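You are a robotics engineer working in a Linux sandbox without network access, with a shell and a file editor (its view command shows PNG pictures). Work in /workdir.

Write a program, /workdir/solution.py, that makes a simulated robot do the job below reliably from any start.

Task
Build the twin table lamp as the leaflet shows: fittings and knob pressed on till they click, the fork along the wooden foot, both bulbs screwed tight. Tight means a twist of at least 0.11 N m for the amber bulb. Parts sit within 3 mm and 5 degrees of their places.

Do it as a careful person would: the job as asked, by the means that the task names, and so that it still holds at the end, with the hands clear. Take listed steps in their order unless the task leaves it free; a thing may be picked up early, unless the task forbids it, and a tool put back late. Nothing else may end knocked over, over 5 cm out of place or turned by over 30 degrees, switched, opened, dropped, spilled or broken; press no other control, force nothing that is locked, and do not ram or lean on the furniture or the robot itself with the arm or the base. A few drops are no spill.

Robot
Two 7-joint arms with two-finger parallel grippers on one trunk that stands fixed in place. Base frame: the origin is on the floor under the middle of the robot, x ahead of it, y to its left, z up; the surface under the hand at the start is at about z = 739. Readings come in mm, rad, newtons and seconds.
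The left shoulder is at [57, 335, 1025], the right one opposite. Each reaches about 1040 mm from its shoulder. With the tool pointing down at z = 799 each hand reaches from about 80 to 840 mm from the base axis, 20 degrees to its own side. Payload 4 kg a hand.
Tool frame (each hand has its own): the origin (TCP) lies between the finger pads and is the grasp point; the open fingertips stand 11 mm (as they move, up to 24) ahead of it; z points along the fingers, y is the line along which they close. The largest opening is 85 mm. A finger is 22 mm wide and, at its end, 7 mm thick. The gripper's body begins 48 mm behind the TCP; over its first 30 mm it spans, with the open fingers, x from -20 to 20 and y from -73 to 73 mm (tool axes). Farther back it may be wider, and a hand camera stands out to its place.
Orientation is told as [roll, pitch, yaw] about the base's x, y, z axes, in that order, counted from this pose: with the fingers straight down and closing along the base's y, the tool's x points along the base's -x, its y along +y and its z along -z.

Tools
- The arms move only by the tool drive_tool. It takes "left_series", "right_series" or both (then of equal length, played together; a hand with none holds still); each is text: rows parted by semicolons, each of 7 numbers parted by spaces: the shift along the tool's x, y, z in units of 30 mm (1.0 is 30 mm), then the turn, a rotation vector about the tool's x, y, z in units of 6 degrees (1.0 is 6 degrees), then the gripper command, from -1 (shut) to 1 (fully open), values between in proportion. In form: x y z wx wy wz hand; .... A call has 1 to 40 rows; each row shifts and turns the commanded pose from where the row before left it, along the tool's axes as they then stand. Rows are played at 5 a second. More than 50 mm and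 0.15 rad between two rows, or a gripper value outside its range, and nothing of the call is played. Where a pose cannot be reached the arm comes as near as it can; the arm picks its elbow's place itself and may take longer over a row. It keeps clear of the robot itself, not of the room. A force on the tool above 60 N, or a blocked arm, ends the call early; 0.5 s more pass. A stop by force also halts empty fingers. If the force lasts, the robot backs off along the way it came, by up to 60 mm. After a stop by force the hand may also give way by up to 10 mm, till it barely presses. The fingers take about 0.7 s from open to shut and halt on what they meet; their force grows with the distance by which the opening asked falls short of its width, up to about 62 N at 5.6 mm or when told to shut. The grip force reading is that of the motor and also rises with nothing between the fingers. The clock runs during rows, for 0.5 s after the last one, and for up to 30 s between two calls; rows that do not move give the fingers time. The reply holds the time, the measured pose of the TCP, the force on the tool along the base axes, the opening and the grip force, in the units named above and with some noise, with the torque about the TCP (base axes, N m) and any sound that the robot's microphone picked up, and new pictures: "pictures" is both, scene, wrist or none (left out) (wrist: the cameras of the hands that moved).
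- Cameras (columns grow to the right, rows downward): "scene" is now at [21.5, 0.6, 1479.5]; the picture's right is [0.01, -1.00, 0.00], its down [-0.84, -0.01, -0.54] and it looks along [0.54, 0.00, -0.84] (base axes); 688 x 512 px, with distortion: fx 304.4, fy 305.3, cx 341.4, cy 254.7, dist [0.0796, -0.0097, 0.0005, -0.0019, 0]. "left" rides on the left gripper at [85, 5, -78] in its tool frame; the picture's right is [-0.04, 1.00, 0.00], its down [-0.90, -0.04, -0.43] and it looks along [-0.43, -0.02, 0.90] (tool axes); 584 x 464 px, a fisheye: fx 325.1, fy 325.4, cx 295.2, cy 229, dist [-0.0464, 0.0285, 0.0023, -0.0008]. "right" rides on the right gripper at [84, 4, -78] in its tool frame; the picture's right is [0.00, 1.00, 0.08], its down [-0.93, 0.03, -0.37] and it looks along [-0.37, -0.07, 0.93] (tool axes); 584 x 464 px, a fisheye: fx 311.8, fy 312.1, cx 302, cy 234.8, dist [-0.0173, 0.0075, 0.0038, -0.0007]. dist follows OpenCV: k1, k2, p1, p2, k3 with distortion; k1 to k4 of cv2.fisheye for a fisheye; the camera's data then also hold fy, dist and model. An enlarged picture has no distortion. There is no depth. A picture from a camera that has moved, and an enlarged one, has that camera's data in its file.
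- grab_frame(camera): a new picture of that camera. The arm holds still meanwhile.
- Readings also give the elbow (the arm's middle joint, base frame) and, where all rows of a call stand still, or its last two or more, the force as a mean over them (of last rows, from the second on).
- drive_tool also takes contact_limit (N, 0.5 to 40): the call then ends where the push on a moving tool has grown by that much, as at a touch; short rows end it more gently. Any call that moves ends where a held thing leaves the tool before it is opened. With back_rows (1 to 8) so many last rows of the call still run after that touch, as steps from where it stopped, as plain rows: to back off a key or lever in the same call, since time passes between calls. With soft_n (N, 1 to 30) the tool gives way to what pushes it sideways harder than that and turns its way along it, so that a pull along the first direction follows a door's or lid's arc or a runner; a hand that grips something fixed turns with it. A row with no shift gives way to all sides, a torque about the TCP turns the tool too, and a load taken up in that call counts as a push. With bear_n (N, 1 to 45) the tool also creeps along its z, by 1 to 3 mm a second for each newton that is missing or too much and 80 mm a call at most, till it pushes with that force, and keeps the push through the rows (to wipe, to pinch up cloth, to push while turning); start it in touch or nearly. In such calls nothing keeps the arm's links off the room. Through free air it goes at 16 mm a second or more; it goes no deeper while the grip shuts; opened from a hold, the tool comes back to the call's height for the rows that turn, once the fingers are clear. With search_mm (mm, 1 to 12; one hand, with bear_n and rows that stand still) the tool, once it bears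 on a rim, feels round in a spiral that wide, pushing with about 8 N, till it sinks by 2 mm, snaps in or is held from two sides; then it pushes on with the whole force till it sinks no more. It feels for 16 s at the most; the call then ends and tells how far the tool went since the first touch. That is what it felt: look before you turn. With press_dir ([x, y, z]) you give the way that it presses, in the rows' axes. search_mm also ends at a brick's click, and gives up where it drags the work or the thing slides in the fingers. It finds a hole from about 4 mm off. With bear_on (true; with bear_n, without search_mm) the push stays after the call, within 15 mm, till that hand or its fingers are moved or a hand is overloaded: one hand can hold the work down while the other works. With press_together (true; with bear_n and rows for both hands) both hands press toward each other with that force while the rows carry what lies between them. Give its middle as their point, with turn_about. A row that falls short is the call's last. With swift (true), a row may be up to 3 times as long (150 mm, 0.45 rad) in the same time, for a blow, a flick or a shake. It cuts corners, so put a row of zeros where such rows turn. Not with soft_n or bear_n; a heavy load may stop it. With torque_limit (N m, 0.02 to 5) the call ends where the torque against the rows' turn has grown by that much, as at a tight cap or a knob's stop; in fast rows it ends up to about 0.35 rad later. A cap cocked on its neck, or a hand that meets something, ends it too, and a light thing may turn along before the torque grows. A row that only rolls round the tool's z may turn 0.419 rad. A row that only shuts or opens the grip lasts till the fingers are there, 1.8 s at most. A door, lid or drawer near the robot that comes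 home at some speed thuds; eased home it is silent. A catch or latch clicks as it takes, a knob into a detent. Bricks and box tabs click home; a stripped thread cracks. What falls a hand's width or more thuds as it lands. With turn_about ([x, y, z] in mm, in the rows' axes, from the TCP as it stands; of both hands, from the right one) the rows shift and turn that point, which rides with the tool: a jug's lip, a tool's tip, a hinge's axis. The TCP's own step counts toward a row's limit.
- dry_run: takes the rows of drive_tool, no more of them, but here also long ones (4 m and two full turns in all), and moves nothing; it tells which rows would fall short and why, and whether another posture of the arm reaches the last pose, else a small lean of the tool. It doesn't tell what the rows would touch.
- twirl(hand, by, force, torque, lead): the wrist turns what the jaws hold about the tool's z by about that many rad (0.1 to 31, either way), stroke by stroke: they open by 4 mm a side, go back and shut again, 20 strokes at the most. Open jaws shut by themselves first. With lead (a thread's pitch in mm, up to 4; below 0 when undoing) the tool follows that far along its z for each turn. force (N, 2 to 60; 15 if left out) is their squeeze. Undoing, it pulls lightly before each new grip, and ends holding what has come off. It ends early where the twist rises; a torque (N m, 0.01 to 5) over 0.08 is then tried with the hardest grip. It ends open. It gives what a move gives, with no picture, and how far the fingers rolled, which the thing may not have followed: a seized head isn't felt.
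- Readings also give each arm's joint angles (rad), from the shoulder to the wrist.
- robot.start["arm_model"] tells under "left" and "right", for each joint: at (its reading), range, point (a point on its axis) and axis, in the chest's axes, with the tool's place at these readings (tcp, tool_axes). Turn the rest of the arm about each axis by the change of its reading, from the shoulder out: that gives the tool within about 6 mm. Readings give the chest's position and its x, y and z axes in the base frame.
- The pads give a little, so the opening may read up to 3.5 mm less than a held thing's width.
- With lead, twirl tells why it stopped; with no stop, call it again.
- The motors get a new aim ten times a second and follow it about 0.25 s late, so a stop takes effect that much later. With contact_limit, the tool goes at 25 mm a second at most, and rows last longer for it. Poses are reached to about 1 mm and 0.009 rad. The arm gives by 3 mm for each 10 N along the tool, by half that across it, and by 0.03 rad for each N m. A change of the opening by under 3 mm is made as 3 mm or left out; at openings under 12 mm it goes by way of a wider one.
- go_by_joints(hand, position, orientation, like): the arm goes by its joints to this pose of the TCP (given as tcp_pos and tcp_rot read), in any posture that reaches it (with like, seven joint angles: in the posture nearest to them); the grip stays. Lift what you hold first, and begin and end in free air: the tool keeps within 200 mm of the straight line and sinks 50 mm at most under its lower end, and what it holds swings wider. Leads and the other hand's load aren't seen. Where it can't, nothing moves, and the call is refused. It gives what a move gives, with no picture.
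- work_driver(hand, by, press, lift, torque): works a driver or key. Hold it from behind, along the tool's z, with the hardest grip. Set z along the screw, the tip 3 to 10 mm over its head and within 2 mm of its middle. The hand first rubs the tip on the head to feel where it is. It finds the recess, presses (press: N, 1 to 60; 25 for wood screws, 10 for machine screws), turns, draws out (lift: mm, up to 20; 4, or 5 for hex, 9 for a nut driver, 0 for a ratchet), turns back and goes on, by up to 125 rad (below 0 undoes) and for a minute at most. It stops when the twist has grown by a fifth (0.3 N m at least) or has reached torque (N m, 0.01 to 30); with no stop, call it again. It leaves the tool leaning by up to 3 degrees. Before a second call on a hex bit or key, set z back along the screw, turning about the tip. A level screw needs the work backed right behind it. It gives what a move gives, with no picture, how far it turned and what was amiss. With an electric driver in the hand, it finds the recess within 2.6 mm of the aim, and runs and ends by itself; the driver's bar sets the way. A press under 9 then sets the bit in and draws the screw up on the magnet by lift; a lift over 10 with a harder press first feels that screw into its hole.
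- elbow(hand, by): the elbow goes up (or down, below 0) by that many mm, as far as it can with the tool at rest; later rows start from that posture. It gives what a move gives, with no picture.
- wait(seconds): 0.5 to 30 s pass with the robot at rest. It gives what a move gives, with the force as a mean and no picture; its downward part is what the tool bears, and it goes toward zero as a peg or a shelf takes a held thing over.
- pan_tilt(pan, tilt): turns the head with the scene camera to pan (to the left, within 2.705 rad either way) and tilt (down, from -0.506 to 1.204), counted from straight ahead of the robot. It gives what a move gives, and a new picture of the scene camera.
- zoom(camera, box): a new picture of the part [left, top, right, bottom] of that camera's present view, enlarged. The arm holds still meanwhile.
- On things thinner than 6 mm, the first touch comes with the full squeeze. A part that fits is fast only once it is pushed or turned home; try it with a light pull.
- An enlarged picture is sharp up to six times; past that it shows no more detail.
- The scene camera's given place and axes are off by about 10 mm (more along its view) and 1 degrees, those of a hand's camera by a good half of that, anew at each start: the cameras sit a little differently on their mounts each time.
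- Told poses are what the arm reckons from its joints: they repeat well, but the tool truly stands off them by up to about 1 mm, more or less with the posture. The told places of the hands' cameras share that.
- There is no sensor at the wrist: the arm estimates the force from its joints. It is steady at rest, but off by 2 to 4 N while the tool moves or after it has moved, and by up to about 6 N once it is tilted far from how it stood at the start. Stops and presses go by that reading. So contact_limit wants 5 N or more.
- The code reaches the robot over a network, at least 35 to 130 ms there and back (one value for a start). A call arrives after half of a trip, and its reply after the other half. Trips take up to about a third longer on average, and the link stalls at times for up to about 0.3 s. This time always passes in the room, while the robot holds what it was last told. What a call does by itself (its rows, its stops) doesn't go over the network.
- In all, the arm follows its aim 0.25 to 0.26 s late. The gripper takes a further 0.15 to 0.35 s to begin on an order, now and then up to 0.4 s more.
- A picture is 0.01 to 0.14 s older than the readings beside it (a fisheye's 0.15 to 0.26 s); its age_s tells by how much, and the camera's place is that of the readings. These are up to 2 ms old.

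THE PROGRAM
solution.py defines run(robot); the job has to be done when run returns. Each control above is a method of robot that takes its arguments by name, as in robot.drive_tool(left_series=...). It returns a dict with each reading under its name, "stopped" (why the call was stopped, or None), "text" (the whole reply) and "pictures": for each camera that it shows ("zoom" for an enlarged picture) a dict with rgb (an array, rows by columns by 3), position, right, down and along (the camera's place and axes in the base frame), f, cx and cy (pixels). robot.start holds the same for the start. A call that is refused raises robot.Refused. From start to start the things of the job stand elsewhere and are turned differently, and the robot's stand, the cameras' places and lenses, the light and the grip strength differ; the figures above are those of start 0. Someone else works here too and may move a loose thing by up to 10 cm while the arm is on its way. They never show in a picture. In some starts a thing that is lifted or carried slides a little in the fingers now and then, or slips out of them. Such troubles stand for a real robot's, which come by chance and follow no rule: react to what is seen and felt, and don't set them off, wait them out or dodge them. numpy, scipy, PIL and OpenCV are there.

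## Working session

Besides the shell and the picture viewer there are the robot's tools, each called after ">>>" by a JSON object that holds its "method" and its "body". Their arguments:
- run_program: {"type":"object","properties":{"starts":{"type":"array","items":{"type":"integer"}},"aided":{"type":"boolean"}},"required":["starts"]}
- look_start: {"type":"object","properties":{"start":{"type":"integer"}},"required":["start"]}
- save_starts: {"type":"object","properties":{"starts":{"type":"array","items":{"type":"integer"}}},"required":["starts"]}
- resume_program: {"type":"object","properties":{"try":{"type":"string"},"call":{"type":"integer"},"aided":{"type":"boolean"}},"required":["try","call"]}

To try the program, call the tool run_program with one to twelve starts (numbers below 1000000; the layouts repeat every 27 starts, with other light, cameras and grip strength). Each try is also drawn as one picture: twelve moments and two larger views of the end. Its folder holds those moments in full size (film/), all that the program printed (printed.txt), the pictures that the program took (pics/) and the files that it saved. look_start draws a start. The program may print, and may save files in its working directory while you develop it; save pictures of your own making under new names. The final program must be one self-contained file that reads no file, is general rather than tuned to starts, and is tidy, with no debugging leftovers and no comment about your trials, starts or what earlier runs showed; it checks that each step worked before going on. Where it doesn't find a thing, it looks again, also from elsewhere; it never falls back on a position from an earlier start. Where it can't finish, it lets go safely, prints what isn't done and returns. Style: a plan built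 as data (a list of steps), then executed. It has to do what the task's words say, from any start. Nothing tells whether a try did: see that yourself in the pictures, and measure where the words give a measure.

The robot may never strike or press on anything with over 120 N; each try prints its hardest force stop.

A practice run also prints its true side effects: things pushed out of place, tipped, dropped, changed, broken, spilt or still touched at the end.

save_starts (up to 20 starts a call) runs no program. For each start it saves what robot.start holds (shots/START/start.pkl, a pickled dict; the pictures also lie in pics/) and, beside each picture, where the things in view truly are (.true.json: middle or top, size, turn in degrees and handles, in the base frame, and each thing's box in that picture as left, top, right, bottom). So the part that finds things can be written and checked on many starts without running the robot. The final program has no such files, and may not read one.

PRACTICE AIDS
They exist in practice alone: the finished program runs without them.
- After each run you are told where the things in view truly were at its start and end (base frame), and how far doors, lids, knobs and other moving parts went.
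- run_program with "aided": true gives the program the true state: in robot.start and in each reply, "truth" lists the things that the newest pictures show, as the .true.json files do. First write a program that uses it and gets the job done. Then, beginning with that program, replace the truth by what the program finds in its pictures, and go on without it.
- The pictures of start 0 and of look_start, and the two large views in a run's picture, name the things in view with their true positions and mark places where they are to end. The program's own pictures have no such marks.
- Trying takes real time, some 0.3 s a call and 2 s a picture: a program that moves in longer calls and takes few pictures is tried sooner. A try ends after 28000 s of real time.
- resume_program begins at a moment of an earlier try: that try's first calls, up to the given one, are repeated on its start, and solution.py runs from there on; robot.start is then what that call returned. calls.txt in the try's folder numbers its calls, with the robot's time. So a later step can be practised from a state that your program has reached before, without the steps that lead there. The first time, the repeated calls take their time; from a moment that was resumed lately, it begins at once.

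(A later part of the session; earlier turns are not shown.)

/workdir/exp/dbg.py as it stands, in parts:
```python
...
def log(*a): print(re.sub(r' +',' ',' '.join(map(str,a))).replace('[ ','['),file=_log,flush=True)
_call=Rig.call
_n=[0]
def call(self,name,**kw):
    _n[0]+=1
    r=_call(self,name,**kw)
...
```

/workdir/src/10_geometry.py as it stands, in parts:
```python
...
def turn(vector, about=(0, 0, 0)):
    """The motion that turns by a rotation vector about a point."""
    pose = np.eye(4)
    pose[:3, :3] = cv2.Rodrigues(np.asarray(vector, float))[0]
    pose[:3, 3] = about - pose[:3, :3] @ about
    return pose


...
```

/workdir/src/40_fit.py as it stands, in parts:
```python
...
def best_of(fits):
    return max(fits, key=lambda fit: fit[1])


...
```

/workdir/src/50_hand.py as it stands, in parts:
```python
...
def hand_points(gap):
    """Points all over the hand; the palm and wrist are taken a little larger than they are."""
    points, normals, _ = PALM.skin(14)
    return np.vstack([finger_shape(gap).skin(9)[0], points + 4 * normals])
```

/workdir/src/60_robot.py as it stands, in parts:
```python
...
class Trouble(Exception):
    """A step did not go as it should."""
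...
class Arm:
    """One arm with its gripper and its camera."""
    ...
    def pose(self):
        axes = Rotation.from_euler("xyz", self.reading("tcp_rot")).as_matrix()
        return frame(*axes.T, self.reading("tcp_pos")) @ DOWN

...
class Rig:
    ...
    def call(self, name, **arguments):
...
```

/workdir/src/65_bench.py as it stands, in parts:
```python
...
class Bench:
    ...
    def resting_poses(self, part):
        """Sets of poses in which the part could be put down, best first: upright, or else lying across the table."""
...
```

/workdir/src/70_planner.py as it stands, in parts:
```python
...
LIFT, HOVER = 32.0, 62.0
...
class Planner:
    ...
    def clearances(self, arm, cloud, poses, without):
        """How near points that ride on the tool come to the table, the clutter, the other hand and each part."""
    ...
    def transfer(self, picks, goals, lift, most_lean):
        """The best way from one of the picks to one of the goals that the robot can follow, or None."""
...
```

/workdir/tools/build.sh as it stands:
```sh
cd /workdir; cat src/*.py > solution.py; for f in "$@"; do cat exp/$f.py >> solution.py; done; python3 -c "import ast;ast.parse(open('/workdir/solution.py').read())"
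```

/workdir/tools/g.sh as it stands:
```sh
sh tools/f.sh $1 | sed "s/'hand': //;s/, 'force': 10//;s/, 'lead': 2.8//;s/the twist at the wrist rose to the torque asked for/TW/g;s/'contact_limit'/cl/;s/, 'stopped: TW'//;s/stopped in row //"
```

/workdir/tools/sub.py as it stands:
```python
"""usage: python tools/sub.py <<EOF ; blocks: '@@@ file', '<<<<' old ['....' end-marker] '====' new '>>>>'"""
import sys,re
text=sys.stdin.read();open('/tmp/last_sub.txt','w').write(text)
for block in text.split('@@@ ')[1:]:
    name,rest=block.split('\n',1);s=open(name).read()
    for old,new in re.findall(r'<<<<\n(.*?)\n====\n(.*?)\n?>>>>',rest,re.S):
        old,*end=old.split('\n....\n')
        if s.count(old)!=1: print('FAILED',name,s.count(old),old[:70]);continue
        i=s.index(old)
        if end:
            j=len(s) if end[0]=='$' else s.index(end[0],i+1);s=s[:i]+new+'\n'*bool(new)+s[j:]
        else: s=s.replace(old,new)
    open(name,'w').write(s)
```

```bash
cd /workdir && python tools/sub.py <<'EOF'
@@@ src/70_planner.py
<<<<
        table, *gaps = self.clearances(arm, hand_points(hold.opening), poses, hold.part)
        if min(table, *gaps) < 0:
            return np.inf
====
        table, *gaps = self.clearances(arm, hand_points(hold.opening), poses, hold.part)
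        if min(table, gaps[0] + 4, *gaps[1:]) < 0:  # the map shows the clutter larger than it is
            return np.inf
>>>>
<<<<
        return strain + 5 * misses + sum((max(0, 15 - gap) / 10) ** 2 + 2 * max(0, 4 - gap) for gap in gaps)
====
        crowding = sum((max(0, 15 - gap) / 10) ** 2 + 2 * max(0, 4 - gap) + 20 * (gap < 0) for gap in gaps)
        return strain + 5 * misses + crowding
>>>>
EOF
sh tools/build.sh dbg; OMP_NUM_THREADS=1 python exp/sim.py 3:-1 & OMP_NUM_THREADS=1 python exp/sim.py 2:0; wait; cat tools/h.sh; du -sh runs; df -h /workdir | tail -1
```

```text
3:-1 [586, 85, -80] |kn@90 43 1 |st@90 6 0 |fo@90 6 11 |ca@90 42 1 |ho@36@180 2 |ho@180 7 6 2 |bu@71@71 5 st5 |bu@71 5 4 st7 |sh@90@90 1 6 |sh@90 0 6 |fo 49s
2:0 [598, 6, -87] |kn 1 |st 0 |fo 8 |ca 1 |ho 0 |ho 0 |bu 11 5 st7 |bu 2 4 st5 |sh 2 |sh 2 |fo 50s
sh tools/g.sh runs/$1 | grep -v "fit spot_foot" | grep -v "{cl: 12}.*gap [0-9.]* *$" | cut -c1-170
7.5G	runs
/dev/vda        252G  9.2G   72G  12% /
```

```bash
cd /workdir && grep -n "def best_of" -A4 src/*.py && python tools/sub.py <<'EOF'
@@@ src/70_planner.py
<<<<
    def cloud(self, hold):
====
    def detour(self, picks):
        """The best way of bringing one of the parts to a better place on the table, given their picks; or None."""
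        ways = [(self.transfer(picks[part], goals, LIFT, 1.2), rank)
                for part in picks for rank, goals in enumerate(self.bench.resting_poses(part))]
        return best_of([(None, -np.inf), *((way, -way.cost - 15 * rank) for way, rank in ways if way)])[0]

    def cloud(self, hold):
>>>>
@@@ src/80_builder.py
<<<<
            detours = (self.planner.transfer(picks[part], goals, LIFT, 1.2)
....
            if way:
====
            detour = self.planner.detour(picks) if not direct or direct.cost > bearable else None
            way = detour if detour and (not direct or detour.cost < direct.cost - 10) else direct
>>>>
EOF
sed -n '/def fetch/,/no hand can take/p' src/80_builder.py; sh tools/build.sh dbg; OMP_NUM_THREADS=1 python exp/sim.py 3:-1 1:-1 & OMP_NUM_THREADS=1 python exp/sim.py 2:0 9:-1; wait
```

```text
src/40_fit.py:117:def best_of(fits):
src/40_fit.py-118-    return max(fits, key=lambda fit: fit[1])
src/40_fit.py-119-
src/40_fit.py-120-
src/40_fit.py-121-def swivelled(shape, pose, axis, turns):
    def fetch(self, step):
        """Takes up a part so that it can go into its seat; one that lies badly is put down better first."""
        for bearable in (14, 25, np.inf, np.inf, np.inf):
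            parts = [part for part in self.bench.loose if part.kind == step.kind]
            if not parts:
                raise Trouble(f"no {step.kind} is to be seen")
            self.clear_hands()
            picks = {part: self.planner.picks(part) for part in parts}
            direct = self.planner.transfer(by_cost(sum(picks.values(), [])), *self.entry(step))
            detour = self.planner.detour(picks) if not direct or direct.cost > bearable else None
            way = detour if detour and (not direct or detour.cost < direct.cost - 10) else direct
            if way:
                cramped = way.cost > bearable and self.bench.lamp_gap(way.hold.part.middle) < 45
            else:
                cramped = min(self.bench.lamp_gap(part.middle) for part in parts) < 110
            if cramped and self.shift_lamp(parts):
                continue
            if not way:
                break
            self.take_up(way)
            if way is direct:
                return way.arm
            self.put_down(way.arm)
        raise Trouble(f"no hand can take the {step.kind} to its seat")
2:0 [598, 6, -87] |kn 1 |st 0 |fo 8 |ca 1 |ho 0 |ho 0 |bu 2 4 st7 |bu 11 5 st5 |sh 2 |sh 2 |fo 57s
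3:-1 [586, 85, -80] |kn@90 43 1 |st@90 6 0 |fo@90 6 11 |ca@90 0 6 1 |ho@36@180 2 |ho@180 7 6 2 |bu@71@71 5 st5 |bu@71 5 4 st7 |sh@90@90 1 6 |sh@90 0 6 |fo 70s
9:-1 [565, 56, -175] |kn@90 11 7 |st@90 8 6 |fo@0 8 |ca@180 7 7 |ho@36@36 2 |ho@36 6 |bu@71@71 5 st8 |bu@71 13 st6 |sh@90@90 5 0 |sh@90 1 6 |fo 30s
1:-1 [523, -19, 10] |kn@180 5 6 1 |st@90 7 0 |fo@90 10 0 |ca@90 2 6 |ho@180@180 6 8 0 |ho@180 7 8 0 |bu@71@71 5 st4 |bu@71 3 4 st7 |sh@90@90 0 6 1 |sh@90 1 6 |fo 147s
```

>>> {"method": "run_program", "body": {"starts": [83,218,108,116,192,146]}}

```text
start 83: the program ran to its end; ended at 1193 s after 511 calls; force stops 0; side effects: none; picture: runs/035_start83/film.png
truly, at the start (base frame, mm): wooden lamp foot middle [598.0, 7.0, 761.0], turned -87.0 degrees; drilled pipe shade middle [753.0, 242.0, 767.0], turned -80.0 degrees; drilled pipe shade middle [565.0, 219.0, 767.0], turned 50.0 degrees; black dimmer knob middle [519.0, -300.0, 743.0], turned 56.0 degrees; white stem pipe middle [479.0, 116.0, 772.0], turned -108.0 degrees; grey pipe fork middle [777.0, 58.0, 785.0], turned -149.0 degrees; red end cap middle [625.0, 208.0, 744.0], turned 3.0 degrees; black lamp holder middle [472.0, -27.0, 757.0], turned -61.0 degrees; amber bulb middle [779.0, -237.0, 748.0], turned 170.0 degrees; black lamp holder middle [528.0, -166.0, 757.0], turned 7.0 degrees; amber bulb middle [680.0, 66.0, 748.0], turned 118.0 degrees; opal bulb middle [612.0, 291.0, 765.0], turned -118.0 degrees; blue gland nut middle [523.0, 339.0, 758.0], turned -118.0 degrees; white cable gland middle [566.0, 316.0, 754.0], turned -118.0 degrees; drilled parts block middle [566.0, 316.0, 745.0], turned -118.0 degrees; four-hole block middle [650.0, -234.0, 743.0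], turned -92.0 degrees
truly, at the end (base frame, mm): wooden lamp foot middle [598.0, 7.0, 761.0], turned -87.0 degrees; drilled pipe shade middle [606.0, 65.0, 925.0], turned -95.0 degrees; drilled pipe shade middle [613.0, -51.0, 925.0], turned 35.0 degrees; black dimmer knob middle [575.0, -49.0, 775.0], turned 85.0 degrees; white stem pipe middle [610.0, 7.0, 807.0], turned -123.0 degrees; grey pipe fork middle [610.0, 7.0, 858.0], turned -86.0 degrees; red end cap middle [610.0, 7.0, 882.0], turned 93.0 degrees; black lamp holder middle [606.0, 65.0, 899.0], turned -46.0 degrees; amber bulb middle [613.0, -51.0, 934.0], turned 49.0 degrees; black lamp holder middle [613.0, -51.0, 899.0], turned 22.0 degrees; amber bulb middle [606.0, 65.0, 934.0], turned 41.0 degrees; cream lamp holder middle [561.0, 413.0, 753.0], turned -95.0 degrees; black lamp body middle [665.0, 716.0, 791.0], turned -53.0 degrees; blue gland nut middle [523.0, 339.0, 758.0], turned -118.0 degrees; slim shade jar middle [724.0, 454.0, 781.0], turned -147.0 degrees; silver reflector cone middle [658.0, 409.0, 751.0], turned 87.0 degrees
The lamp is built.

start 218: the program ran to its end; ended at 1389 s after 606 calls; force stops 0; side effects: none; picture: runs/035_start218/film.png
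truly, at the start (base frame, mm): wooden lamp foot middle [598.0, 7.0, 761.0], turned -87.0 degrees; drilled pipe shade middle [753.0, 242.0, 767.0], turned -80.0 degrees; drilled pipe shade middle [565.0, 219.0, 767.0], turned 50.0 degrees; black dimmer knob middle [519.0, -300.0, 743.0], turned 56.0 degrees; white stem pipe middle [479.0, 116.0, 772.0], turned -108.0 degrees; grey pipe fork middle [777.0, 58.0, 785.0], turned -149.0 degrees; red end cap middle [625.0, 208.0, 744.0], turned 3.0 degrees; black lamp holder middle [472.0, -27.0, 757.0], turned -61.0 degrees; amber bulb middle [780.0, -238.0, 748.0], turned 170.0 degrees; black lamp holder middle [528.0, -166.0, 757.0], turned 7.0 degrees; amber bulb middle [680.0, 65.0, 748.0], turned 118.0 degrees; four-hole block middle [650.0, -234.0, 743.0], turned -92.0 degrees; blue gland nut middle [523.0, 339.0, 758.0], turned -118.0 degrees; opal bulb middle [612.0, 291.0, 765.0], turned -118.0 degrees; white cable gland middle [566.0, 316.0, 754.0], turned -118.0 degrees; drilled parts block middle [566.0, 316.0, 745.0], turned -118.0 degrees
truly, at the end (base frame, mm): wooden lamp foot middle [597.0, 7.0, 761.0], turned -86.0 degrees; drilled pipe shade middle [606.0, 66.0, 925.0], turned 115.0 degrees; drilled pipe shade middle [612.0, -51.0, 926.0], turned 35.0 degrees; black dimmer knob middle [574.0, -50.0, 775.0], turned 87.0 degrees; white stem pipe middle [609.0, 7.0, 807.0], turned -124.0 degrees; grey pipe fork middle [609.0, 7.0, 858.0], turned -87.0 degrees; red end cap middle [609.0, 7.0, 882.0], turned 95.0 degrees; black lamp holder middle [606.0, 66.0, 899.0], turned -44.0 degrees; amber bulb middle [611.0, -51.0, 934.0], turned 175.0 degrees; black lamp holder middle [612.0, -51.0, 899.0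], turned 22.0 degrees; amber bulb middle [605.0, 65.0, 934.0], turned 39.0 degrees; cream lamp holder middle [561.0, 413.0, 753.0], turned -95.0 degrees; black lamp body middle [665.0, 716.0, 791.0], turned -53.0 degrees; blue gland nut middle [523.0, 339.0, 758.0], turned -118.0 degrees; slim shade jar middle [724.0, 454.0, 781.0], turned -147.0 degrees; silver reflector cone middle [658.0, 409.0, 751.0], turned 87.0 degrees
The lamp is built.

start 108: the program ran to its end; ended at 1129 s after 501 calls; force stops 0; side effects: none; picture: runs/035_start108/film.png
truly, at the start (base frame, mm): wooden lamp foot middle [354.0, 72.0, 766.0], turned 49.0 degrees; drilled pipe shade middle [580.0, 73.0, 772.0], turned -175.0 degrees; drilled pipe shade middle [591.0, 199.0, 772.0], turned 179.0 degrees; black dimmer knob middle [698.0, -43.0, 748.0], turned 87.0 degrees; white stem pipe middle [512.0, 232.0, 777.0], turned -114.0 degrees; grey pipe fork middle [742.0, 101.0, 790.0], turned -73.0 degrees; red end cap middle [654.0, 145.0, 749.0], turned -53.0 degrees; black lamp holder middle [741.0, -167.0, 762.0], turned -96.0 degrees; amber bulb middle [608.0, -258.0, 753.0], turned -73.0 degrees; black lamp holder middle [494.0, -151.0, 762.0], turned 49.0 degrees; amber bulb middle [719.0, -106.0, 753.0], turned -99.0 degrees; blue gland nut middle [574.0, 361.0, 763.0], turned -141.0 degrees; white cable gland middle [605.0, 323.0, 759.0], turned -141.0 degrees; opal bulb middle [637.0, 282.0, 770.0], turned -141.0 degrees; drilled parts block middle [605.0, 323.0, 750.0], turned -141.0 degrees; cream lamp holder middle [576.0, 474.0, 758.0], turned -47.0 degrees
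truly, at the end (base frame, mm): wooden lamp foot middle [355.0, 73.0, 766.0], turned 49.0 degrees; drilled pipe shade middle [385.0, 123.0, 930.0], turned -175.0 degrees; drilled pipe shade middle [307.0, 37.0, 930.0], turned 119.0 degrees; black dimmer knob middle [410.0, 97.0, 781.0], turned 101.0 degrees; white stem pipe middle [346.0, 80.0, 812.0], turned -145.0 degrees; grey pipe fork middle [346.0, 80.0, 862.0], turned -131.0 degrees; red end cap middle [346.0, 80.0, 887.0], turned -24.0 degrees; black lamp holder middle [385.0, 124.0, 904.0], turned -50.0 degrees; amber bulb middle [384.0, 123.0, 939.0], turned -77.0 degrees; black lamp holder middle [308.0, 37.0, 904.0], turned -32.0 degrees; amber bulb middle [308.0, 37.0, 939.0], turned -66.0 degrees; cream lamp holder middle [576.0, 474.0, 758.0], turned -47.0 degrees; slim shade jar middle [706.0, 531.0, 789.0], turned -74.0 degrees; blue gland nut middle [574.0, 361.0, 763.0], turned -141.0 degrees; silver reflector cone middle [641.0, 432.0, 756.0], turned 40.0 degrees; white cable gland middle [605.0, 323.0, 759.0], turned -141.0 degrees
first shade: the shade is not where it was
The lamp is built.

start 116: the program ran to its end; ended at 1301 s after 579 calls; force stops 0; side effects: none; picture: runs/035_start116/film.png
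truly, at the start (base frame, mm): wooden lamp foot middle [577.0, 51.0, 769.0], turned -90.0 degrees; drilled pipe shade middle [709.0, 197.0, 775.0], turned -158.0 degrees; drilled pipe shade middle [460.0, 112.0, 775.0], turned -79.0 degrees; black dimmer knob middle [372.0, 148.0, 750.0], turned -79.0 degrees; white stem pipe middle [416.0, 62.0, 780.0], turned -76.0 degrees; grey pipe fork middle [729.0, 52.0, 793.0], turned -105.0 degrees; red end cap middle [659.0, 26.0, 751.0], turned -113.0 degrees; black lamp holder middle [700.0, -95.0, 764.0], turned -94.0 degrees; amber bulb middle [612.0, 190.0, 755.0], turned 28.0 degrees; black lamp holder middle [462.0, -107.0, 764.0], turned 122.0 degrees; amber bulb middle [736.0, -172.0, 755.0], turned -154.0 degrees; blue gland nut middle [495.0, 317.0, 765.0], turned -62.0 degrees; white cable gland middle [540.0, 340.0, 762.0], turned -62.0 degrees; opal bulb middle [587.0, 365.0, 773.0], turned -62.0 degrees; drilled parts block middle [540.0, 340.0, 753.0], turned -62.0 degrees; four-hole block middle [589.0, -183.0, 751.0], turned 40.0 degrees
truly, at the end (base frame, mm): wooden lamp foot middle [577.0, 51.0, 769.0], turned -90.0 degrees; drilled pipe shade middle [588.0, 111.0, 938.0], turned -176.0 degrees; drilled pipe shade middle [588.0, -9.0, 938.0], turned -94.0 degrees; black dimmer knob middle [550.0, -5.0, 784.0], turned -82.0 degrees; white stem pipe middle [588.0, 51.0, 816.0], turned -106.0 degrees; grey pipe fork middle [588.0, 51.0, 868.0], turned -90.0 degrees; red end cap middle [588.0, 51.0, 894.0], turned 127.0 degrees; black lamp holder middle [589.0, 111.0, 911.0], turned -64.0 degrees; amber bulb middle [588.0, -9.0, 947.0], turned -32.0 degrees; black lamp holder middle [588.0, -9.0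, 911.0], turned 122.0 degrees; amber bulb middle [589.0, 111.0, 947.0], turned 151.0 degrees; cream lamp holder middle [550.0, 459.0, 761.0], turned -91.0 degrees; silver reflector cone middle [617.0, 437.0, 757.0], turned 97.0 degrees; opal bulb middle [587.0, 365.0, 773.0], turned -62.0 degrees; slim shade jar middle [712.0, 454.0, 787.0], turned -99.0 degrees; white cable gland middle [540.0, 340.0, 762.0], turned -62.0 degrees
second bulb: the bulb cannot get to its seat as it is held
The lamp is built.

start 192: the program ran to its end; ended at 1231 s after 500 calls; force stops 0; side effects: none; picture: runs/035_start192/film.png
truly, at the start (base frame, mm): wooden lamp foot middle [585.0, 85.0, 765.0], turned -80.0 degrees; drilled pipe shade middle [653.0, 304.0, 771.0], turned -18.0 degrees; drilled pipe shade middle [724.0, 315.0, 771.0], turned -71.0 degrees; black dimmer knob middle [676.0, 147.0, 747.0], turned -117.0 degrees; white stem pipe middle [572.0, 244.0, 776.0], turned -86.0 degrees; grey pipe fork middle [757.0, 121.0, 789.0], turned -72.0 degrees; red end cap middle [715.0, -185.0, 748.0], turned 36.0 degrees; black lamp holder middle [364.0, -122.0, 761.0], turned -87.0 degrees; amber bulb middle [741.0, -84.0, 752.0], turned -152.0 degrees; black lamp holder middle [438.0, -18.0, 761.0], turned -50.0 degrees; amber bulb middle [515.0, -184.0, 752.0], turned -56.0 degrees; opal bulb middle [595.0, 400.0, 769.0], turned -104.0 degrees; white cable gland middle [544.0, 412.0, 758.0], turned -104.0 degrees; blue gland nut middle [496.0, 424.0, 762.0], turned -104.0 degrees; drilled parts block middle [544.0, 412.0, 750.0], turned -104.0 degrees; cream lamp holder middle [513.0, 509.0, 757.0], turned -97.0 degrees
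truly, at the end (base frame, mm): wooden lamp foot middle [585.0, 85.0, 765.0], turned -80.0 degrees; drilled pipe shade middle [606.0, 29.0, 932.0], turned -48.0 degrees; drilled pipe shade middle [586.0, 145.0, 932.0], turned -131.0 degrees; black dimmer knob middle [568.0, 26.0, 780.0], turned -133.0 degrees; white stem pipe middle [596.0, 87.0, 812.0], turned -102.0 degrees; grey pipe fork middle [596.0, 87.0, 863.0], turned -80.0 degrees; red end cap middle [596.0, 87.0, 888.0], turned 81.0 degrees; black lamp holder middle [586.0, 145.0, 905.0], turned -42.0 degrees; amber bulb middle [586.0, 144.0, 941.0], turned -81.0 degrees; black lamp holder middle [607.0, 29.0, 905.0], turned -35.0 degrees; amber bulb middle [606.0, 29.0, 941.0], turned 75.0 degrees; cream lamp holder middle [513.0, 509.0, 757.0], turned -97.0 degrees; blue gland nut middle [496.0, 424.0, 762.0], turned -104.0 degrees; silver reflector cone middle [584.0, 499.0, 753.0], turned 133.0 degrees; white cable gland middle [544.0, 412.0, 758.0], turned -104.0 degrees; opal bulb middle [595.0, 400.0, 769.0], turned -104.0 degrees
The lamp is built.

start 146: the program ran to its end; ended at 1104 s after 452 calls; force stops 0; side effects: none; picture: runs/035_start146/film.png
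truly, at the start (base frame, mm): wooden lamp foot middle [420.0, -77.0, 758.0], turned 145.0 degrees; drilled pipe shade middle [368.0, 201.0, 765.0], turned -40.0 degrees; drilled pipe shade middle [465.0, 129.0, 765.0], turned 98.0 degrees; black dimmer knob middle [621.0, -5.0, 740.0], turned 78.0 degrees; white stem pipe middle [553.0, 65.0, 769.0], turned -102.0 degrees; grey pipe fork middle [659.0, 138.0, 783.0], turned 9.0 degrees; red end cap middle [626.0, -128.0, 741.0], turned -179.0 degrees; black lamp holder middle [657.0, -337.0, 754.0], turned -2.0 degrees; amber bulb middle [719.0, -261.0, 745.0], turned -50.0 degrees; black lamp holder middle [444.0, -246.0, 754.0], turned -66.0 degrees; amber bulb middle [578.0, -29.0, 745.0], turned -37.0 degrees; four-hole block middle [593.0, -225.0, 741.0], turned -88.0 degrees; blue gland nut middle [532.0, 280.0, 755.0], turned -82.0 degrees; white cable gland middle [581.0, 287.0, 751.0], turned -82.0 degrees; peg block middle [659.0, 138.0, 750.0], turned -119.0 degrees; drilled parts block middle [581.0, 287.0, 743.0], turned -82.0 degrees
truly, at the end (base frame, mm): wooden lamp foot middle [420.0, -78.0, 758.0], turned 145.0 degrees; drilled pipe shade middle [462.0, -121.0, 925.0], turned -71.0 degrees; drilled pipe shade middle [365.0, -53.0, 925.0], turned 83.0 degrees; black dimmer knob middle [390.0, -25.0, 773.0], turned 92.0 degrees; white stem pipe middle [413.0, -88.0, 805.0], turned -118.0 degrees; grey pipe fork middle [413.0, -87.0, 856.0], turned -35.0 degrees; red end cap middle [413.0, -87.0, 881.0], turned 106.0 degrees; black lamp holder middle [365.0, -54.0, 898.0], turned 43.0 degrees; amber bulb middle [366.0, -54.0, 934.0], turned 44.0 degrees; black lamp holder middle [462.0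, -121.0, 898.0], turned -52.0 degrees; amber bulb middle [462.0, -121.0, 934.0], turned 153.0 degrees; slim shade jar middle [650.0, 451.0, 774.0], turned -40.0 degrees; black lamp body middle [647.0, 671.0, 789.0], turned -61.0 degrees; cream lamp holder middle [542.0, 367.0, 750.0], turned -119.0 degrees; silver reflector cone middle [608.0, 368.0, 749.0], turned 73.0 degrees; blue gland nut middle [532.0, 280.0, 755.0], turned -82.0 degrees
The lamp is built.
```

```bash
cd /workdir && sh tools/h.sh 035_start116 | grep -B22 -A14 "cannot get to" | cut -c1-150; grep -n "dry_run" runs/035_start116/log.txt | grep -v "every row" | cut -c1-220 | tail -5; sh tools/h.sh 035_start108 | grep -B3 -A0 "TROUBLE" | cut -c1-150; grep "found shade" runs/035_start108/log.txt
```

```text
fit sight_seat holder [312, 315] d [0.5 0.3 0.5] rot [0. 0. 0.] m 0.86
togo 19.4 side [-0.3 -0.1]
 #317 l {cl: 6} t 592.9 [592.9 -0.6 976.5] F [2.5 -1.4 1.1] gap 34.8 8 (left hand): TOUCH 
togo 7.8 side [-0.9 1.5]
fit leave_in_seat bulb [321] d [-0.1 1.1 8.2] rot [0.1 -0.7 0. ] m 0.74
fit sight holder [334] d [0.3 0.1 0.8] rot [0. 0. 0.] m 0.70
fit sight holder [336] d [-0.2 -0. -0.4] rot [0. 0. 0.] m 0.61
 #337 r {cl: 8} t 623.6 [591. -20.8 908.6] F [-1.5 0. -0.3] gap 72.5 
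fit sight holder [340] d [0. 1.3 0. ] rot [0. 0. 0.] m 0.79
 #342 l {cl: 8} t 634.9 [588. -9.2 976.7] F [-2.2 -0.9 0.3] gap 52.8 
 #344 twirl l {'left', 'by': 21.0, 'torque': 0.06} t 706.4 [587.3 -8.8 971.8] F [-1.3 -0.6 0.3] gap 50.4 TW ['fingers rolled: 13.683', 'strokes: 7']
 #345 twirl l {'left', 'by': 1.5, 'force': 25, 'torque': 0.3} t 719.5 [587.5 -8.6 972.2] F [-0.3 -0.1 -0.1] gap 50.9 TW ['fingers rolled: 0.192', 'str
 #346 twirl l {'left', 'by': 1.5, 'force': 25, 'torque': 0.3} t 732.6 [588. -8.8 972.6] F [0.3 -0.8 -0.8] gap 50.4 TW ['fingers rolled: 0.0', 'strokes
fit follow ? [354] d [0.3 -0.2 0. ] rot [0. 0. 0.3] m 0.75
fit follow ? [354] d [0.1 -0.3 0. ] rot [0. 0. 0.] m 0.82
STEP screw_in second bulb call 354 cpu 116
way 164 right cost 10.4 width 35 lean 0 -71 [746.4 -173.3 772.5] [576.1 112.9 961.6]
fit sight bulb [365] d [1.3 -0.1 0. ] rot [0. -0. 0.9] m 0.72
fit sight bulb [367] d [0.3 -0.2 -0. ] rot [0. -0. -0.1] m 0.69
 #368 r {cl: 8} t 782.9 [748.7 -173. 772.3] F [-0.3 -1.5 0.4] gap 47.5 
fit sight_load bulb [371] d [1.7 0.8 1.2] rot [0. -0. -0.] m 0.49
fit sight_load bulb [371] d [1.3 -1.5 -1.5] rot [0. 13.5 0. ] m 0.51
TROUBLE the bulb cannot get to its seat as it is held
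 #384 r {cl: 5} t 816.1 [394.9 -35.5 778.7] F [-0.4 -1.7 3.1] gap 34.8 
fit fit foot [443, 437] d [-0.3 0.5 0. ] rot [0. 0. -0.] m 0.73
fit follow ? [437, 445] d [0.3 0.1 0. ] rot [0. 0. -0.] m 0.71
fit update bulb [445, 437] d [-0.1 0.7 0.2] rot [-2.3 -1.5 0. ] m 0.07
way 388 left cost 4.4 width 35 lean 30 -41 [391.3 -39.2 770.6] [584.5 101.9 967.8]
fit sight bulb [462] d [-0.6 -1.2 0. ] rot [0. 0. 0.1] m 0.75
fit sight bulb [464] d [-0.2 0.2 0. ] rot [0. 0. 0.] m 0.77
 #465 l {cl: 8} t 981.0 [390.5 -39.8 770.8] F [-1.2 -2.3 0.7] gap 47.3 
fit sight_load bulb [468] d [0.8 0.1 0.1] rot [0. 0.7 0. ] m 0.58
fit sight_load bulb [474] d [0.5 0.1 1.4] rot [-0. 0. -0.] m 0.72
fit sight_seat holder [475] d [-0.1 1.1 0.2] rot [0. 0. -0.] m 0.86
fit sight_load bulb [477] d [-0.5 -0.4 -0.2] rot [-0. 1.2 -0. ] m 0.83
fit sight_seat holder [475, 478] d [-0. 1.1 0.1] rot [0. 0. -0.] m 0.85
togo 19.8 side [-0.2 -0.3]
way 775 left cost 0.3 width 52 lean 0 0 [592.3 199.2 804.5] [386.2 123.4 962.1]
fit sight shade [386] d [-0.2 0.1 -0. ] rot [0. 0. 0.] m 0.73
fit sight shade [388] d [-5.1 -3.9 -0. ] rot [0. 0. 0.] m 0.01
TROUBLE the shade is not where it was
found shade [580.4 72.3 772. ] 0 0.87
found shade [592.3 199.2 771.3] 0 0.82
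found shade [580.5 72.6 772.4] 0 0.76
found shade [567.7 266.6 771.8] 0 0.74
```

```bash
cd /workdir && cat > exp/drop.py <<'EOF'


# ---- recovery test: lets each kind of part fall once while it is carried
import random
_dropped=set();_cnt={};_drive=Arm.drive
def drive(self,poses,**o):
    r=_drive(self,poses,**o)
    if self.hold and self.hold.part in _B[-1].loose and self.hold.part.kind not in _dropped:
        k=self.hold.part.kind;_cnt[k]=_cnt.get(k,random.choice([1,1,2,2,3]))-1
        if _cnt[k]<=0:
            _dropped.add(k);log('DROP',k,(self.pose@self.hold.held)[:3,3]);g=self.hold.opening;self.hold=None;self.asked_gap=g;_drive(self,[self.pose@turn(Y*random.choice([-.1,.1]))]*1+[self.pose]*3)
            self.rig.call('wait',seconds=3)
            log('TRUTH',[(t['name'],t['centre'],t['tilt']) for t in self.rig.robot.grab_frame(camera='scene')['truth'] if t['name'].endswith(k) and t['name'][:4] not in('opal','crea')])
            raise Trouble(f'the {k} slipped out of the fingers')
    return r
Arm.drive=drive
EOF
sh tools/build.sh dbg drop
```

```text
(no output)
```

>>> {"method": "run_program", "body": {"starts": [109,112,113,115,117,118], "aided": true}}

```text
start 109: the program ran to its end; ended at 1321 s after 557 calls; force stops 0; side effects: tl stem on the floor; picture: runs/036_start109/film.png
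truly, at the start (base frame, mm): wooden lamp foot middle [523.0, -19.0, 770.0], turned 10.0 degrees; drilled pipe shade middle [609.0, 164.0, 776.0], turned -119.0 degrees; drilled pipe shade middle [767.0, 223.0, 776.0], turned -137.0 degrees; black dimmer knob middle [616.0, 241.0, 751.0], turned 19.0 degrees; white stem pipe middle [627.0, 109.0, 781.0], turned -62.0 degrees; grey pipe fork middle [703.0, 24.0, 788.0], turned -67.0 degrees; red end cap middle [802.0, 51.0, 752.0], turned 50.0 degrees; black lamp holder middle [503.0, -253.0, 765.0], turned 154.0 degrees; amber bulb middle [710.0, -351.0, 756.0], turned -74.0 degrees; black lamp holder middle [499.0, -131.0, 765.0], turned 50.0 degrees; amber bulb middle [750.0, -224.0, 756.0], turned -120.0 degrees; blue gland nut middle [611.0, 303.0, 766.0], turned -96.0 degrees; four-hole block middle [622.0, -216.0, 752.0], turned -96.0 degrees; white cable gland middle [660.0, 298.0, 762.0], turned -96.0 degrees; drilled parts block middle [660.0, 298.0, 754.0], turned -96.0 degrees; opal bulb middle [713.0, 292.0, 774.0], turned -96.0 degrees
truly, at the end (base frame, mm): wooden lamp foot middle [523.0, -19.0, 770.0], turned 10.0 degrees; drilled pipe shade middle [549.0, 145.0, 776.0], turned -119.0 degrees; drilled pipe shade middle [767.0, 223.0, 776.0], turned -137.0 degrees; black dimmer knob middle [582.0, -36.0, 785.0], turned 57.0 degrees; white stem pipe middle [351.0, 350.0, 12.0], turned -29.0 degrees; grey pipe fork middle [703.0, 24.0, 788.0], turned -67.0 degrees; red end cap middle [802.0, 51.0, 752.0], turned 50.0 degrees; black lamp holder middle [503.0, -253.0, 765.0], turned 154.0 degrees; amber bulb middle [710.0, -351.0, 756.0], turned -74.0 degrees; black lamp holder middle [499.0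, -131.0, 765.0], turned 50.0 degrees; amber bulb middle [750.0, -224.0, 756.0], turned -120.0 degrees; cream lamp holder middle [680.0, 377.0, 761.0], turned -48.0 degrees; blue gland nut middle [611.0, 303.0, 766.0], turned -96.0 degrees; slim shade jar middle [789.0, 440.0, 785.0], turned -62.0 degrees; white cable gland middle [660.0, 298.0, 762.0], turned -96.0 degrees; drilled parts block middle [660.0, 298.0, 754.0], turned -96.0 degrees
knob: the knob slipped out of the fingers
stem: the stem slipped out of the fingers
stem: no hand can take the stem to its seat
stem: the stem is not where it was
stem: no stem is to be seen
stem: no stem is to be seen
stem: no stem is to be seen
stem: no stem is to be seen
stem: no stem is to be seen
Not done: press_on stem, press_on fork, press_on cap, press_on first holder, press_on second holder, screw_in first bulb, screw_in second bulb, set_on first shade, set_on second shade, straighten fork

start 112: the program ran to its end; ended at 5483 s after 2428 calls; force stops 0; side effects: tl shade0 is still touched; picture: runs/036_start112/film.png
truly, at the start (base frame, mm): wooden lamp foot middle [489.0, -75.0, 771.0], turned -179.0 degrees; drilled pipe shade middle [488.0, 148.0, 777.0], turned 102.0 degrees; drilled pipe shade middle [724.0, 201.0, 777.0], turned 35.0 degrees; black dimmer knob middle [699.0, -366.0, 751.0], turned 22.0 degrees; white stem pipe middle [569.0, 69.0, 782.0], turned -71.0 degrees; grey pipe fork middle [740.0, -33.0, 796.0], turned -101.0 degrees; red end cap middle [646.0, -144.0, 752.0], turned -77.0 degrees; black lamp holder middle [426.0, -325.0, 766.0], turned -156.0 degrees; amber bulb middle [655.0, 2.0, 757.0], turned 148.0 degrees; black lamp holder middle [606.0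, -335.0, 767.0], turned -119.0 degrees; amber bulb middle [747.0, -162.0, 757.0], turned 62.0 degrees; blue gland nut middle [529.0, 265.0, 767.0], turned -106.0 degrees; opal bulb middle [632.0, 237.0, 775.0], turned -106.0 degrees; white cable gland middle [579.0, 252.0, 763.0], turned -106.0 degrees; four-hole block middle [621.0, -248.0, 752.0], turned -87.0 degrees; cream lamp holder middle [483.0, 329.0, 762.0], turned -84.0 degrees
truly, at the end (base frame, mm): wooden lamp foot middle [488.0, -75.0, 771.0], turned -179.0 degrees; drilled pipe shade middle [130.0, -107.0, 767.0], turned 83.0 degrees; drilled pipe shade middle [425.0, -96.0, 944.0], turned 5.0 degrees; black dimmer knob middle [430.0, -48.0, 786.0], turned 58.0 degrees; white stem pipe middle [487.0, -87.0, 819.0], turned -41.0 degrees; grey pipe fork middle [485.0, -87.0, 873.0], turned 9.0 degrees; red end cap middle [484.0, -87.0, 899.0], turned -65.0 degrees; black lamp holder middle [544.0, -77.0, 924.0], turned -33.0 degrees; amber bulb middle [540.0, -78.0, 961.0], turned 10.0 degrees; black lamp holder middle [424.0, -97.0, 916.0], turned -169.0 degrees; amber bulb middle [425.0, -97.0, 953.0], turned -79.0 degrees; black lamp body middle [668.0, 642.0, 803.0], turned -29.0 degrees; cream lamp holder middle [483.0, 329.0, 762.0], turned -84.0 degrees; slim shade jar middle [707.0, 414.0, 786.0], turned -63.0 degrees; silver reflector cone middle [638.0, 341.0, 759.0], turned 110.0 degrees; blue gland nut middle [529.0, 265.0, 767.0], turned -106.0 degrees
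knob: the knob is not where it was
knob: the knob slipped out of the fingers
stem: the stem slipped out of the fingers
fork: the fork slipped out of the fingers
cap: the cap slipped out of the fingers
first holder: the holder slipped out of the fingers
second holder: no holder is to be seen
second holder: no holder is to be seen
second holder: the second holder has not clicked home
second holder: the second holder has not clicked home
second holder: the second holder has not clicked home
second holder: the second holder has not clicked home
second holder: the second holder has not clicked home
first bulb: the bulb slipped out of the fingers
second bulb: the bulb does not go into its seat
second bulb: the second bulb does not get tight
second bulb: the second bulb does not get tight
first shade: the shade slipped out of the fingers
second shade: no shade is to be seen
second shade: no shade is to be seen
second shade: no shade is to be seen
second shade: no shade is to be seen
second shade: no shade is to be seen
second shade: no shade is to be seen
second shade: no shade is to be seen
second shade: no shade is to be seen
Not done: set_on second shade, straighten fork

start 113: the program ran to its end; ended at 1093 s after 459 calls; force stops 0; side effects: tl knob on the floor; picture: runs/036_start113/film.png
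truly, at the start (base frame, mm): wooden lamp foot middle [531.0, 33.0, 763.0], turned 84.0 degrees; drilled pipe shade middle [504.0, 184.0, 769.0], turned -51.0 degrees; drilled pipe shade middle [675.0, -17.0, 769.0], turned -34.0 degrees; black dimmer knob middle [592.0, 250.0, 745.0], turned 42.0 degrees; white stem pipe middle [643.0, 45.0, 774.0], turned -62.0 degrees; grey pipe fork middle [755.0, 91.0, 787.0], turned 0.0 degrees; red end cap middle [726.0, -118.0, 746.0], turned -155.0 degrees; black lamp holder middle [813.0, -274.0, 759.0], turned -4.0 degrees; amber bulb middle [670.0, 148.0, 750.0], turned 157.0 degrees; black lamp holder middle [540.0, -281.0, 759.0], turned 109.0 degrees; amber bulb middle [496.0, -130.0, 750.0], turned -170.0 degrees; four-hole block middle [653.0, -205.0, 745.0], turned -107.0 degrees; opal bulb middle [675.0, 273.0, 767.0], turned -140.0 degrees; white cable gland middle [642.0, 313.0, 756.0], turned -140.0 degrees; blue gland nut middle [610.0, 350.0, 760.0], turned -140.0 degrees; drilled parts block middle [642.0, 313.0, 747.0], turned -140.0 degrees
truly, at the end (base frame, mm): wooden lamp foot middle [471.0, -2.0, 763.0], turned 86.0 degrees; drilled pipe shade middle [505.0, 185.0, 769.0], turned -51.0 degrees; drilled pipe shade middle [675.0, -17.0, 769.0], turned -34.0 degrees; black dimmer knob middle [247.0, 66.0, 5.0], turned 119.0 degrees; white stem pipe middle [643.0, 45.0, 774.0], turned -62.0 degrees; grey pipe fork middle [755.0, 91.0, 787.0], turned 0.0 degrees; red end cap middle [726.0, -118.0, 746.0], turned -155.0 degrees; black lamp holder middle [813.0, -274.0, 759.0], turned -4.0 degrees; amber bulb middle [670.0, 148.0, 750.0], turned 157.0 degrees; black lamp holder middle [540.0,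 -281.0, 759.0], turned 109.0 degrees; amber bulb middle [496.0, -130.0, 750.0], turned -170.0 degrees; cream lamp holder middle [546.0, 416.0, 755.0], turned -49.0 degrees; silver reflector cone middle [664.0, 423.0, 751.0], turned 50.0 degrees; blue gland nut middle [610.0, 350.0, 760.0], turned -140.0 degrees; white cable gland middle [642.0, 313.0, 756.0], turned -140.0 degrees; black lamp body middle [751.0, 711.0, 793.0], turned -122.0 degrees
knob: the knob slipped out of the fingers
knob: no knob is to be seen
knob: no knob is to be seen
knob: no knob is to be seen
knob: no knob is to be seen
knob: no knob is to be seen
knob: no knob is to be seen
knob: no knob is to be seen
Not done: press_on knob, press_on stem, press_on fork, press_on cap, press_on first holder, press_on second holder, screw_in first bulb, screw_in second bulb, set_on first shade, set_on second shade, straighten fork

start 115: the program ran to its end; ended at 1383 s after 597 calls; force stops 0; side effects: none; picture: runs/036_start115/film.png
truly, at the start (base frame, mm): wooden lamp foot middle [426.0, 59.0, 760.0], turned -87.0 degrees; drilled pipe shade middle [341.0, 248.0, 766.0], turned -122.0 degrees; drilled pipe shade middle [581.0, -12.0, 766.0], turned -176.0 degrees; black dimmer knob middle [672.0, 189.0, 742.0], turned -167.0 degrees; white stem pipe middle [474.0, 193.0, 771.0], turned -135.0 degrees; grey pipe fork middle [688.0, 64.0, 785.0], turned -103.0 degrees; red end cap middle [606.0, 115.0, 743.0], turned -110.0 degrees; black lamp holder middle [716.0, -125.0, 756.0], turned -137.0 degrees; amber bulb middle [404.0, -124.0, 747.0], turned 166.0 degrees; black lamp holder middle [494.0, -243.0, 756.0], turned -25.0 degrees; amber bulb middle [706.0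, -236.0, 747.0], turned -93.0 degrees; opal bulb middle [587.0, 334.0, 764.0], turned -105.0 degrees; four-hole block middle [552.0, -136.0, 742.0], turned -114.0 degrees; white cable gland middle [536.0, 348.0, 753.0], turned -105.0 degrees; blue gland nut middle [487.0, 361.0, 757.0], turned -105.0 degrees; drilled parts block middle [536.0, 348.0, 744.0], turned -105.0 degrees
truly, at the end (base frame, mm): wooden lamp foot middle [426.0, 59.0, 760.0], turned -87.0 degrees; drilled pipe shade middle [341.0, 248.0, 766.0], turned -122.0 degrees; drilled pipe shade middle [581.0, -12.0, 766.0], turned -176.0 degrees; black dimmer knob middle [402.0, 2.0, 775.0], turned 171.0 degrees; white stem pipe middle [421.0, 69.0, 817.0], turned -163.0 degrees; grey pipe fork middle [688.0, 64.0, 785.0], turned -103.0 degrees; red end cap middle [606.0, 115.0, 743.0], turned -110.0 degrees; black lamp holder middle [716.0, -125.0, 756.0], turned -137.0 degrees; amber bulb middle [404.0, -124.0, 747.0], turned 166.0 degrees; black lamp holder middle [494.0, -243.0, 756.0], turned -25.0 degrees; amber bulb middle [706.0, -236.0, 747.0], turned -93.0 degrees; cream lamp holder middle [501.0, 478.0, 752.0], turned -97.0 degrees; silver reflector cone middle [600.0, 471.0, 748.0], turned 76.0 degrees; blue gland nut middle [487.0, 361.0, 757.0], turned -105.0 degrees; slim shade jar middle [714.0, 567.0, 781.0], turned -64.0 degrees; white cable gland middle [536.0, 348.0, 753.0], turned -105.0 degrees
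knob: the knob slipped out of the fingers
stem: the stem slipped out of the fingers
stem: no stem is to be seen
stem: no stem is to be seen
stem: no stem is to be seen
stem: no stem is to be seen
stem: no stem is to be seen
stem: no stem is to be seen
stem: no stem is to be seen
Not done: press_on stem, press_on fork, press_on cap, press_on first holder, press_on second holder, screw_in first bulb, screw_in second bulb, set_on first shade, set_on second shade, straighten fork

start 117: the program ran to its end; ended at 2296 s after 950 calls; force stops 0; side effects: none; picture: runs/036_start117/film.png
truly, at the start (base frame, mm): wooden lamp foot middle [565.0, 57.0, 767.0], turned -175.0 degrees; drilled pipe shade middle [611.0, 296.0, 773.0], turned -39.0 degrees; drilled pipe shade middle [728.0, 161.0, 773.0], turned 149.0 degrees; black dimmer knob middle [698.0, 15.0, 749.0], turned -74.0 degrees; white stem pipe middle [650.0, 144.0, 778.0], turned -95.0 degrees; grey pipe fork middle [805.0, 44.0, 791.0], turned -86.0 degrees; red end cap middle [701.0, 267.0, 750.0], turned 171.0 degrees; black lamp holder middle [525.0, -89.0, 763.0], turned 170.0 degrees; amber bulb middle [685.0, -66.0, 754.0], turned -82.0 degrees; black lamp holder middle [592.0, -179.0, 763.0], turned -132.0 degrees; amber bulb middle [705.0, -233.0, 754.0], turned 180.0 degrees; blue gland nut middle [580.0, 371.0, 764.0], turned -90.0 degrees; four-hole block middle [692.0, -153.0, 750.0], turned -91.0 degrees; white cable gland middle [630.0, 370.0, 760.0], turned -90.0 degrees; drilled parts block middle [630.0, 370.0, 751.0], turned -90.0 degrees; cream lamp holder middle [573.0, 443.0, 759.0], turned -108.0 degrees
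truly, at the end (base frame, mm): 
knob: the knob slipped out of the fingers
knob: the knob slipped out of the fingers
knob: the knob does not go into its seat
knob: the knob does not go into its seat
knob: the knob does not go into its seat
knob: the knob does not go into its seat
knob: the knob does not go into its seat
knob: the knob does not go into its seat
Not done: press_on knob, press_on stem, press_on fork, press_on cap, press_on first holder, press_on second holder, screw_in first bulb, screw_in second bulb, set_on first shade, set_on second shade, straighten fork

start 118: the program ran to its end; ended at 2364 s after 1013 calls; force stops 0; side effects: none; picture: runs/036_start118/film.png
truly, at the start (base frame, mm): wooden lamp foot middle [552.0, 29.0, 760.0], turned -36.0 degrees; drilled pipe shade middle [419.0, 168.0, 767.0], turned -83.0 degrees; drilled pipe shade middle [720.0, 196.0, 767.0], turned -53.0 degrees; black dimmer knob middle [751.0, -61.0, 743.0], turned -168.0 degrees; white stem pipe middle [565.0, 203.0, 771.0], turned -59.0 degrees; grey pipe fork middle [725.0, 98.0, 779.0], turned 61.0 degrees; red end cap middle [548.0, 273.0, 743.0], turned -165.0 degrees; black lamp holder middle [489.0, -186.0, 756.0], turned -139.0 degrees; amber bulb middle [780.0, -238.0, 747.0], turned 148.0 degrees; black lamp holder middle [771.0, -139.0, 756.0], turned 164.0 degrees; amber bulb middle [707.0, -253.0, 747.0], turned -61.0 degrees; blue gland nut middle [512.0, 359.0, 757.0], turned -96.0 degrees; white cable gland middle [560.0, 354.0, 753.0], turned -96.0 degrees; opal bulb middle [611.0, 348.0, 765.0], turned -96.0 degrees; drilled parts block middle [560.0, 354.0, 745.0], turned -96.0 degrees; cream lamp holder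 middle [474.0, 429.0, 753.0], turned -75.0 degrees
truly, at the end (base frame, mm): wooden lamp foot middle [552.0, 29.0, 760.0], turned -36.0 degrees; drilled pipe shade middle [513.0, 72.0, 924.0], turned -98.0 degrees; drilled pipe shade middle [606.0, 4.0, 924.0], turned -64.0 degrees; black dimmer knob middle [581.0, -24.0, 775.0], turned -152.0 degrees; white stem pipe middle [559.0, 38.0, 806.0], turned 180.0 degrees; grey pipe fork middle [559.0, 38.0, 856.0], turned 144.0 degrees; red end cap middle [559.0, 38.0, 881.0], turned 135.0 degrees; black lamp holder middle [512.0, 72.0, 898.0], turned -76.0 degrees; amber bulb middle [512.0, 72.0, 932.0], turned 121.0 degrees; black lamp holder middle [606.0, 4.0, 898.0], turned 179.0 degrees; amber bulb middle [607.0, 3.0, 933.0], turned 1.0 degrees; cream lamp holder middle [474.0, 429.0, 753.0], turned -75.0 degrees; blue gland nut middle [512.0, 359.0, 757.0], turned -96.0 degrees; slim shade jar middle [711.0, 554.0, 779.0], turned -141.0 degrees; white cable gland middle [560.0, 354.0, 753.0], turned -96.0 degrees; opal bulb middle [611.0, 348.0, 765.0], turned -96.0 degrees
knob: the knob slipped out of the fingers
stem: the stem slipped out of the fingers
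stem: the stem slipped out of the fingers
fork: the fork slipped out of the fingers
cap: the cap slipped out of the fingers
first holder: the holder slipped out of the fingers
first bulb: the bulb slipped out of the fingers
first shade: the shade slipped out of the fingers
The lamp is built.
```

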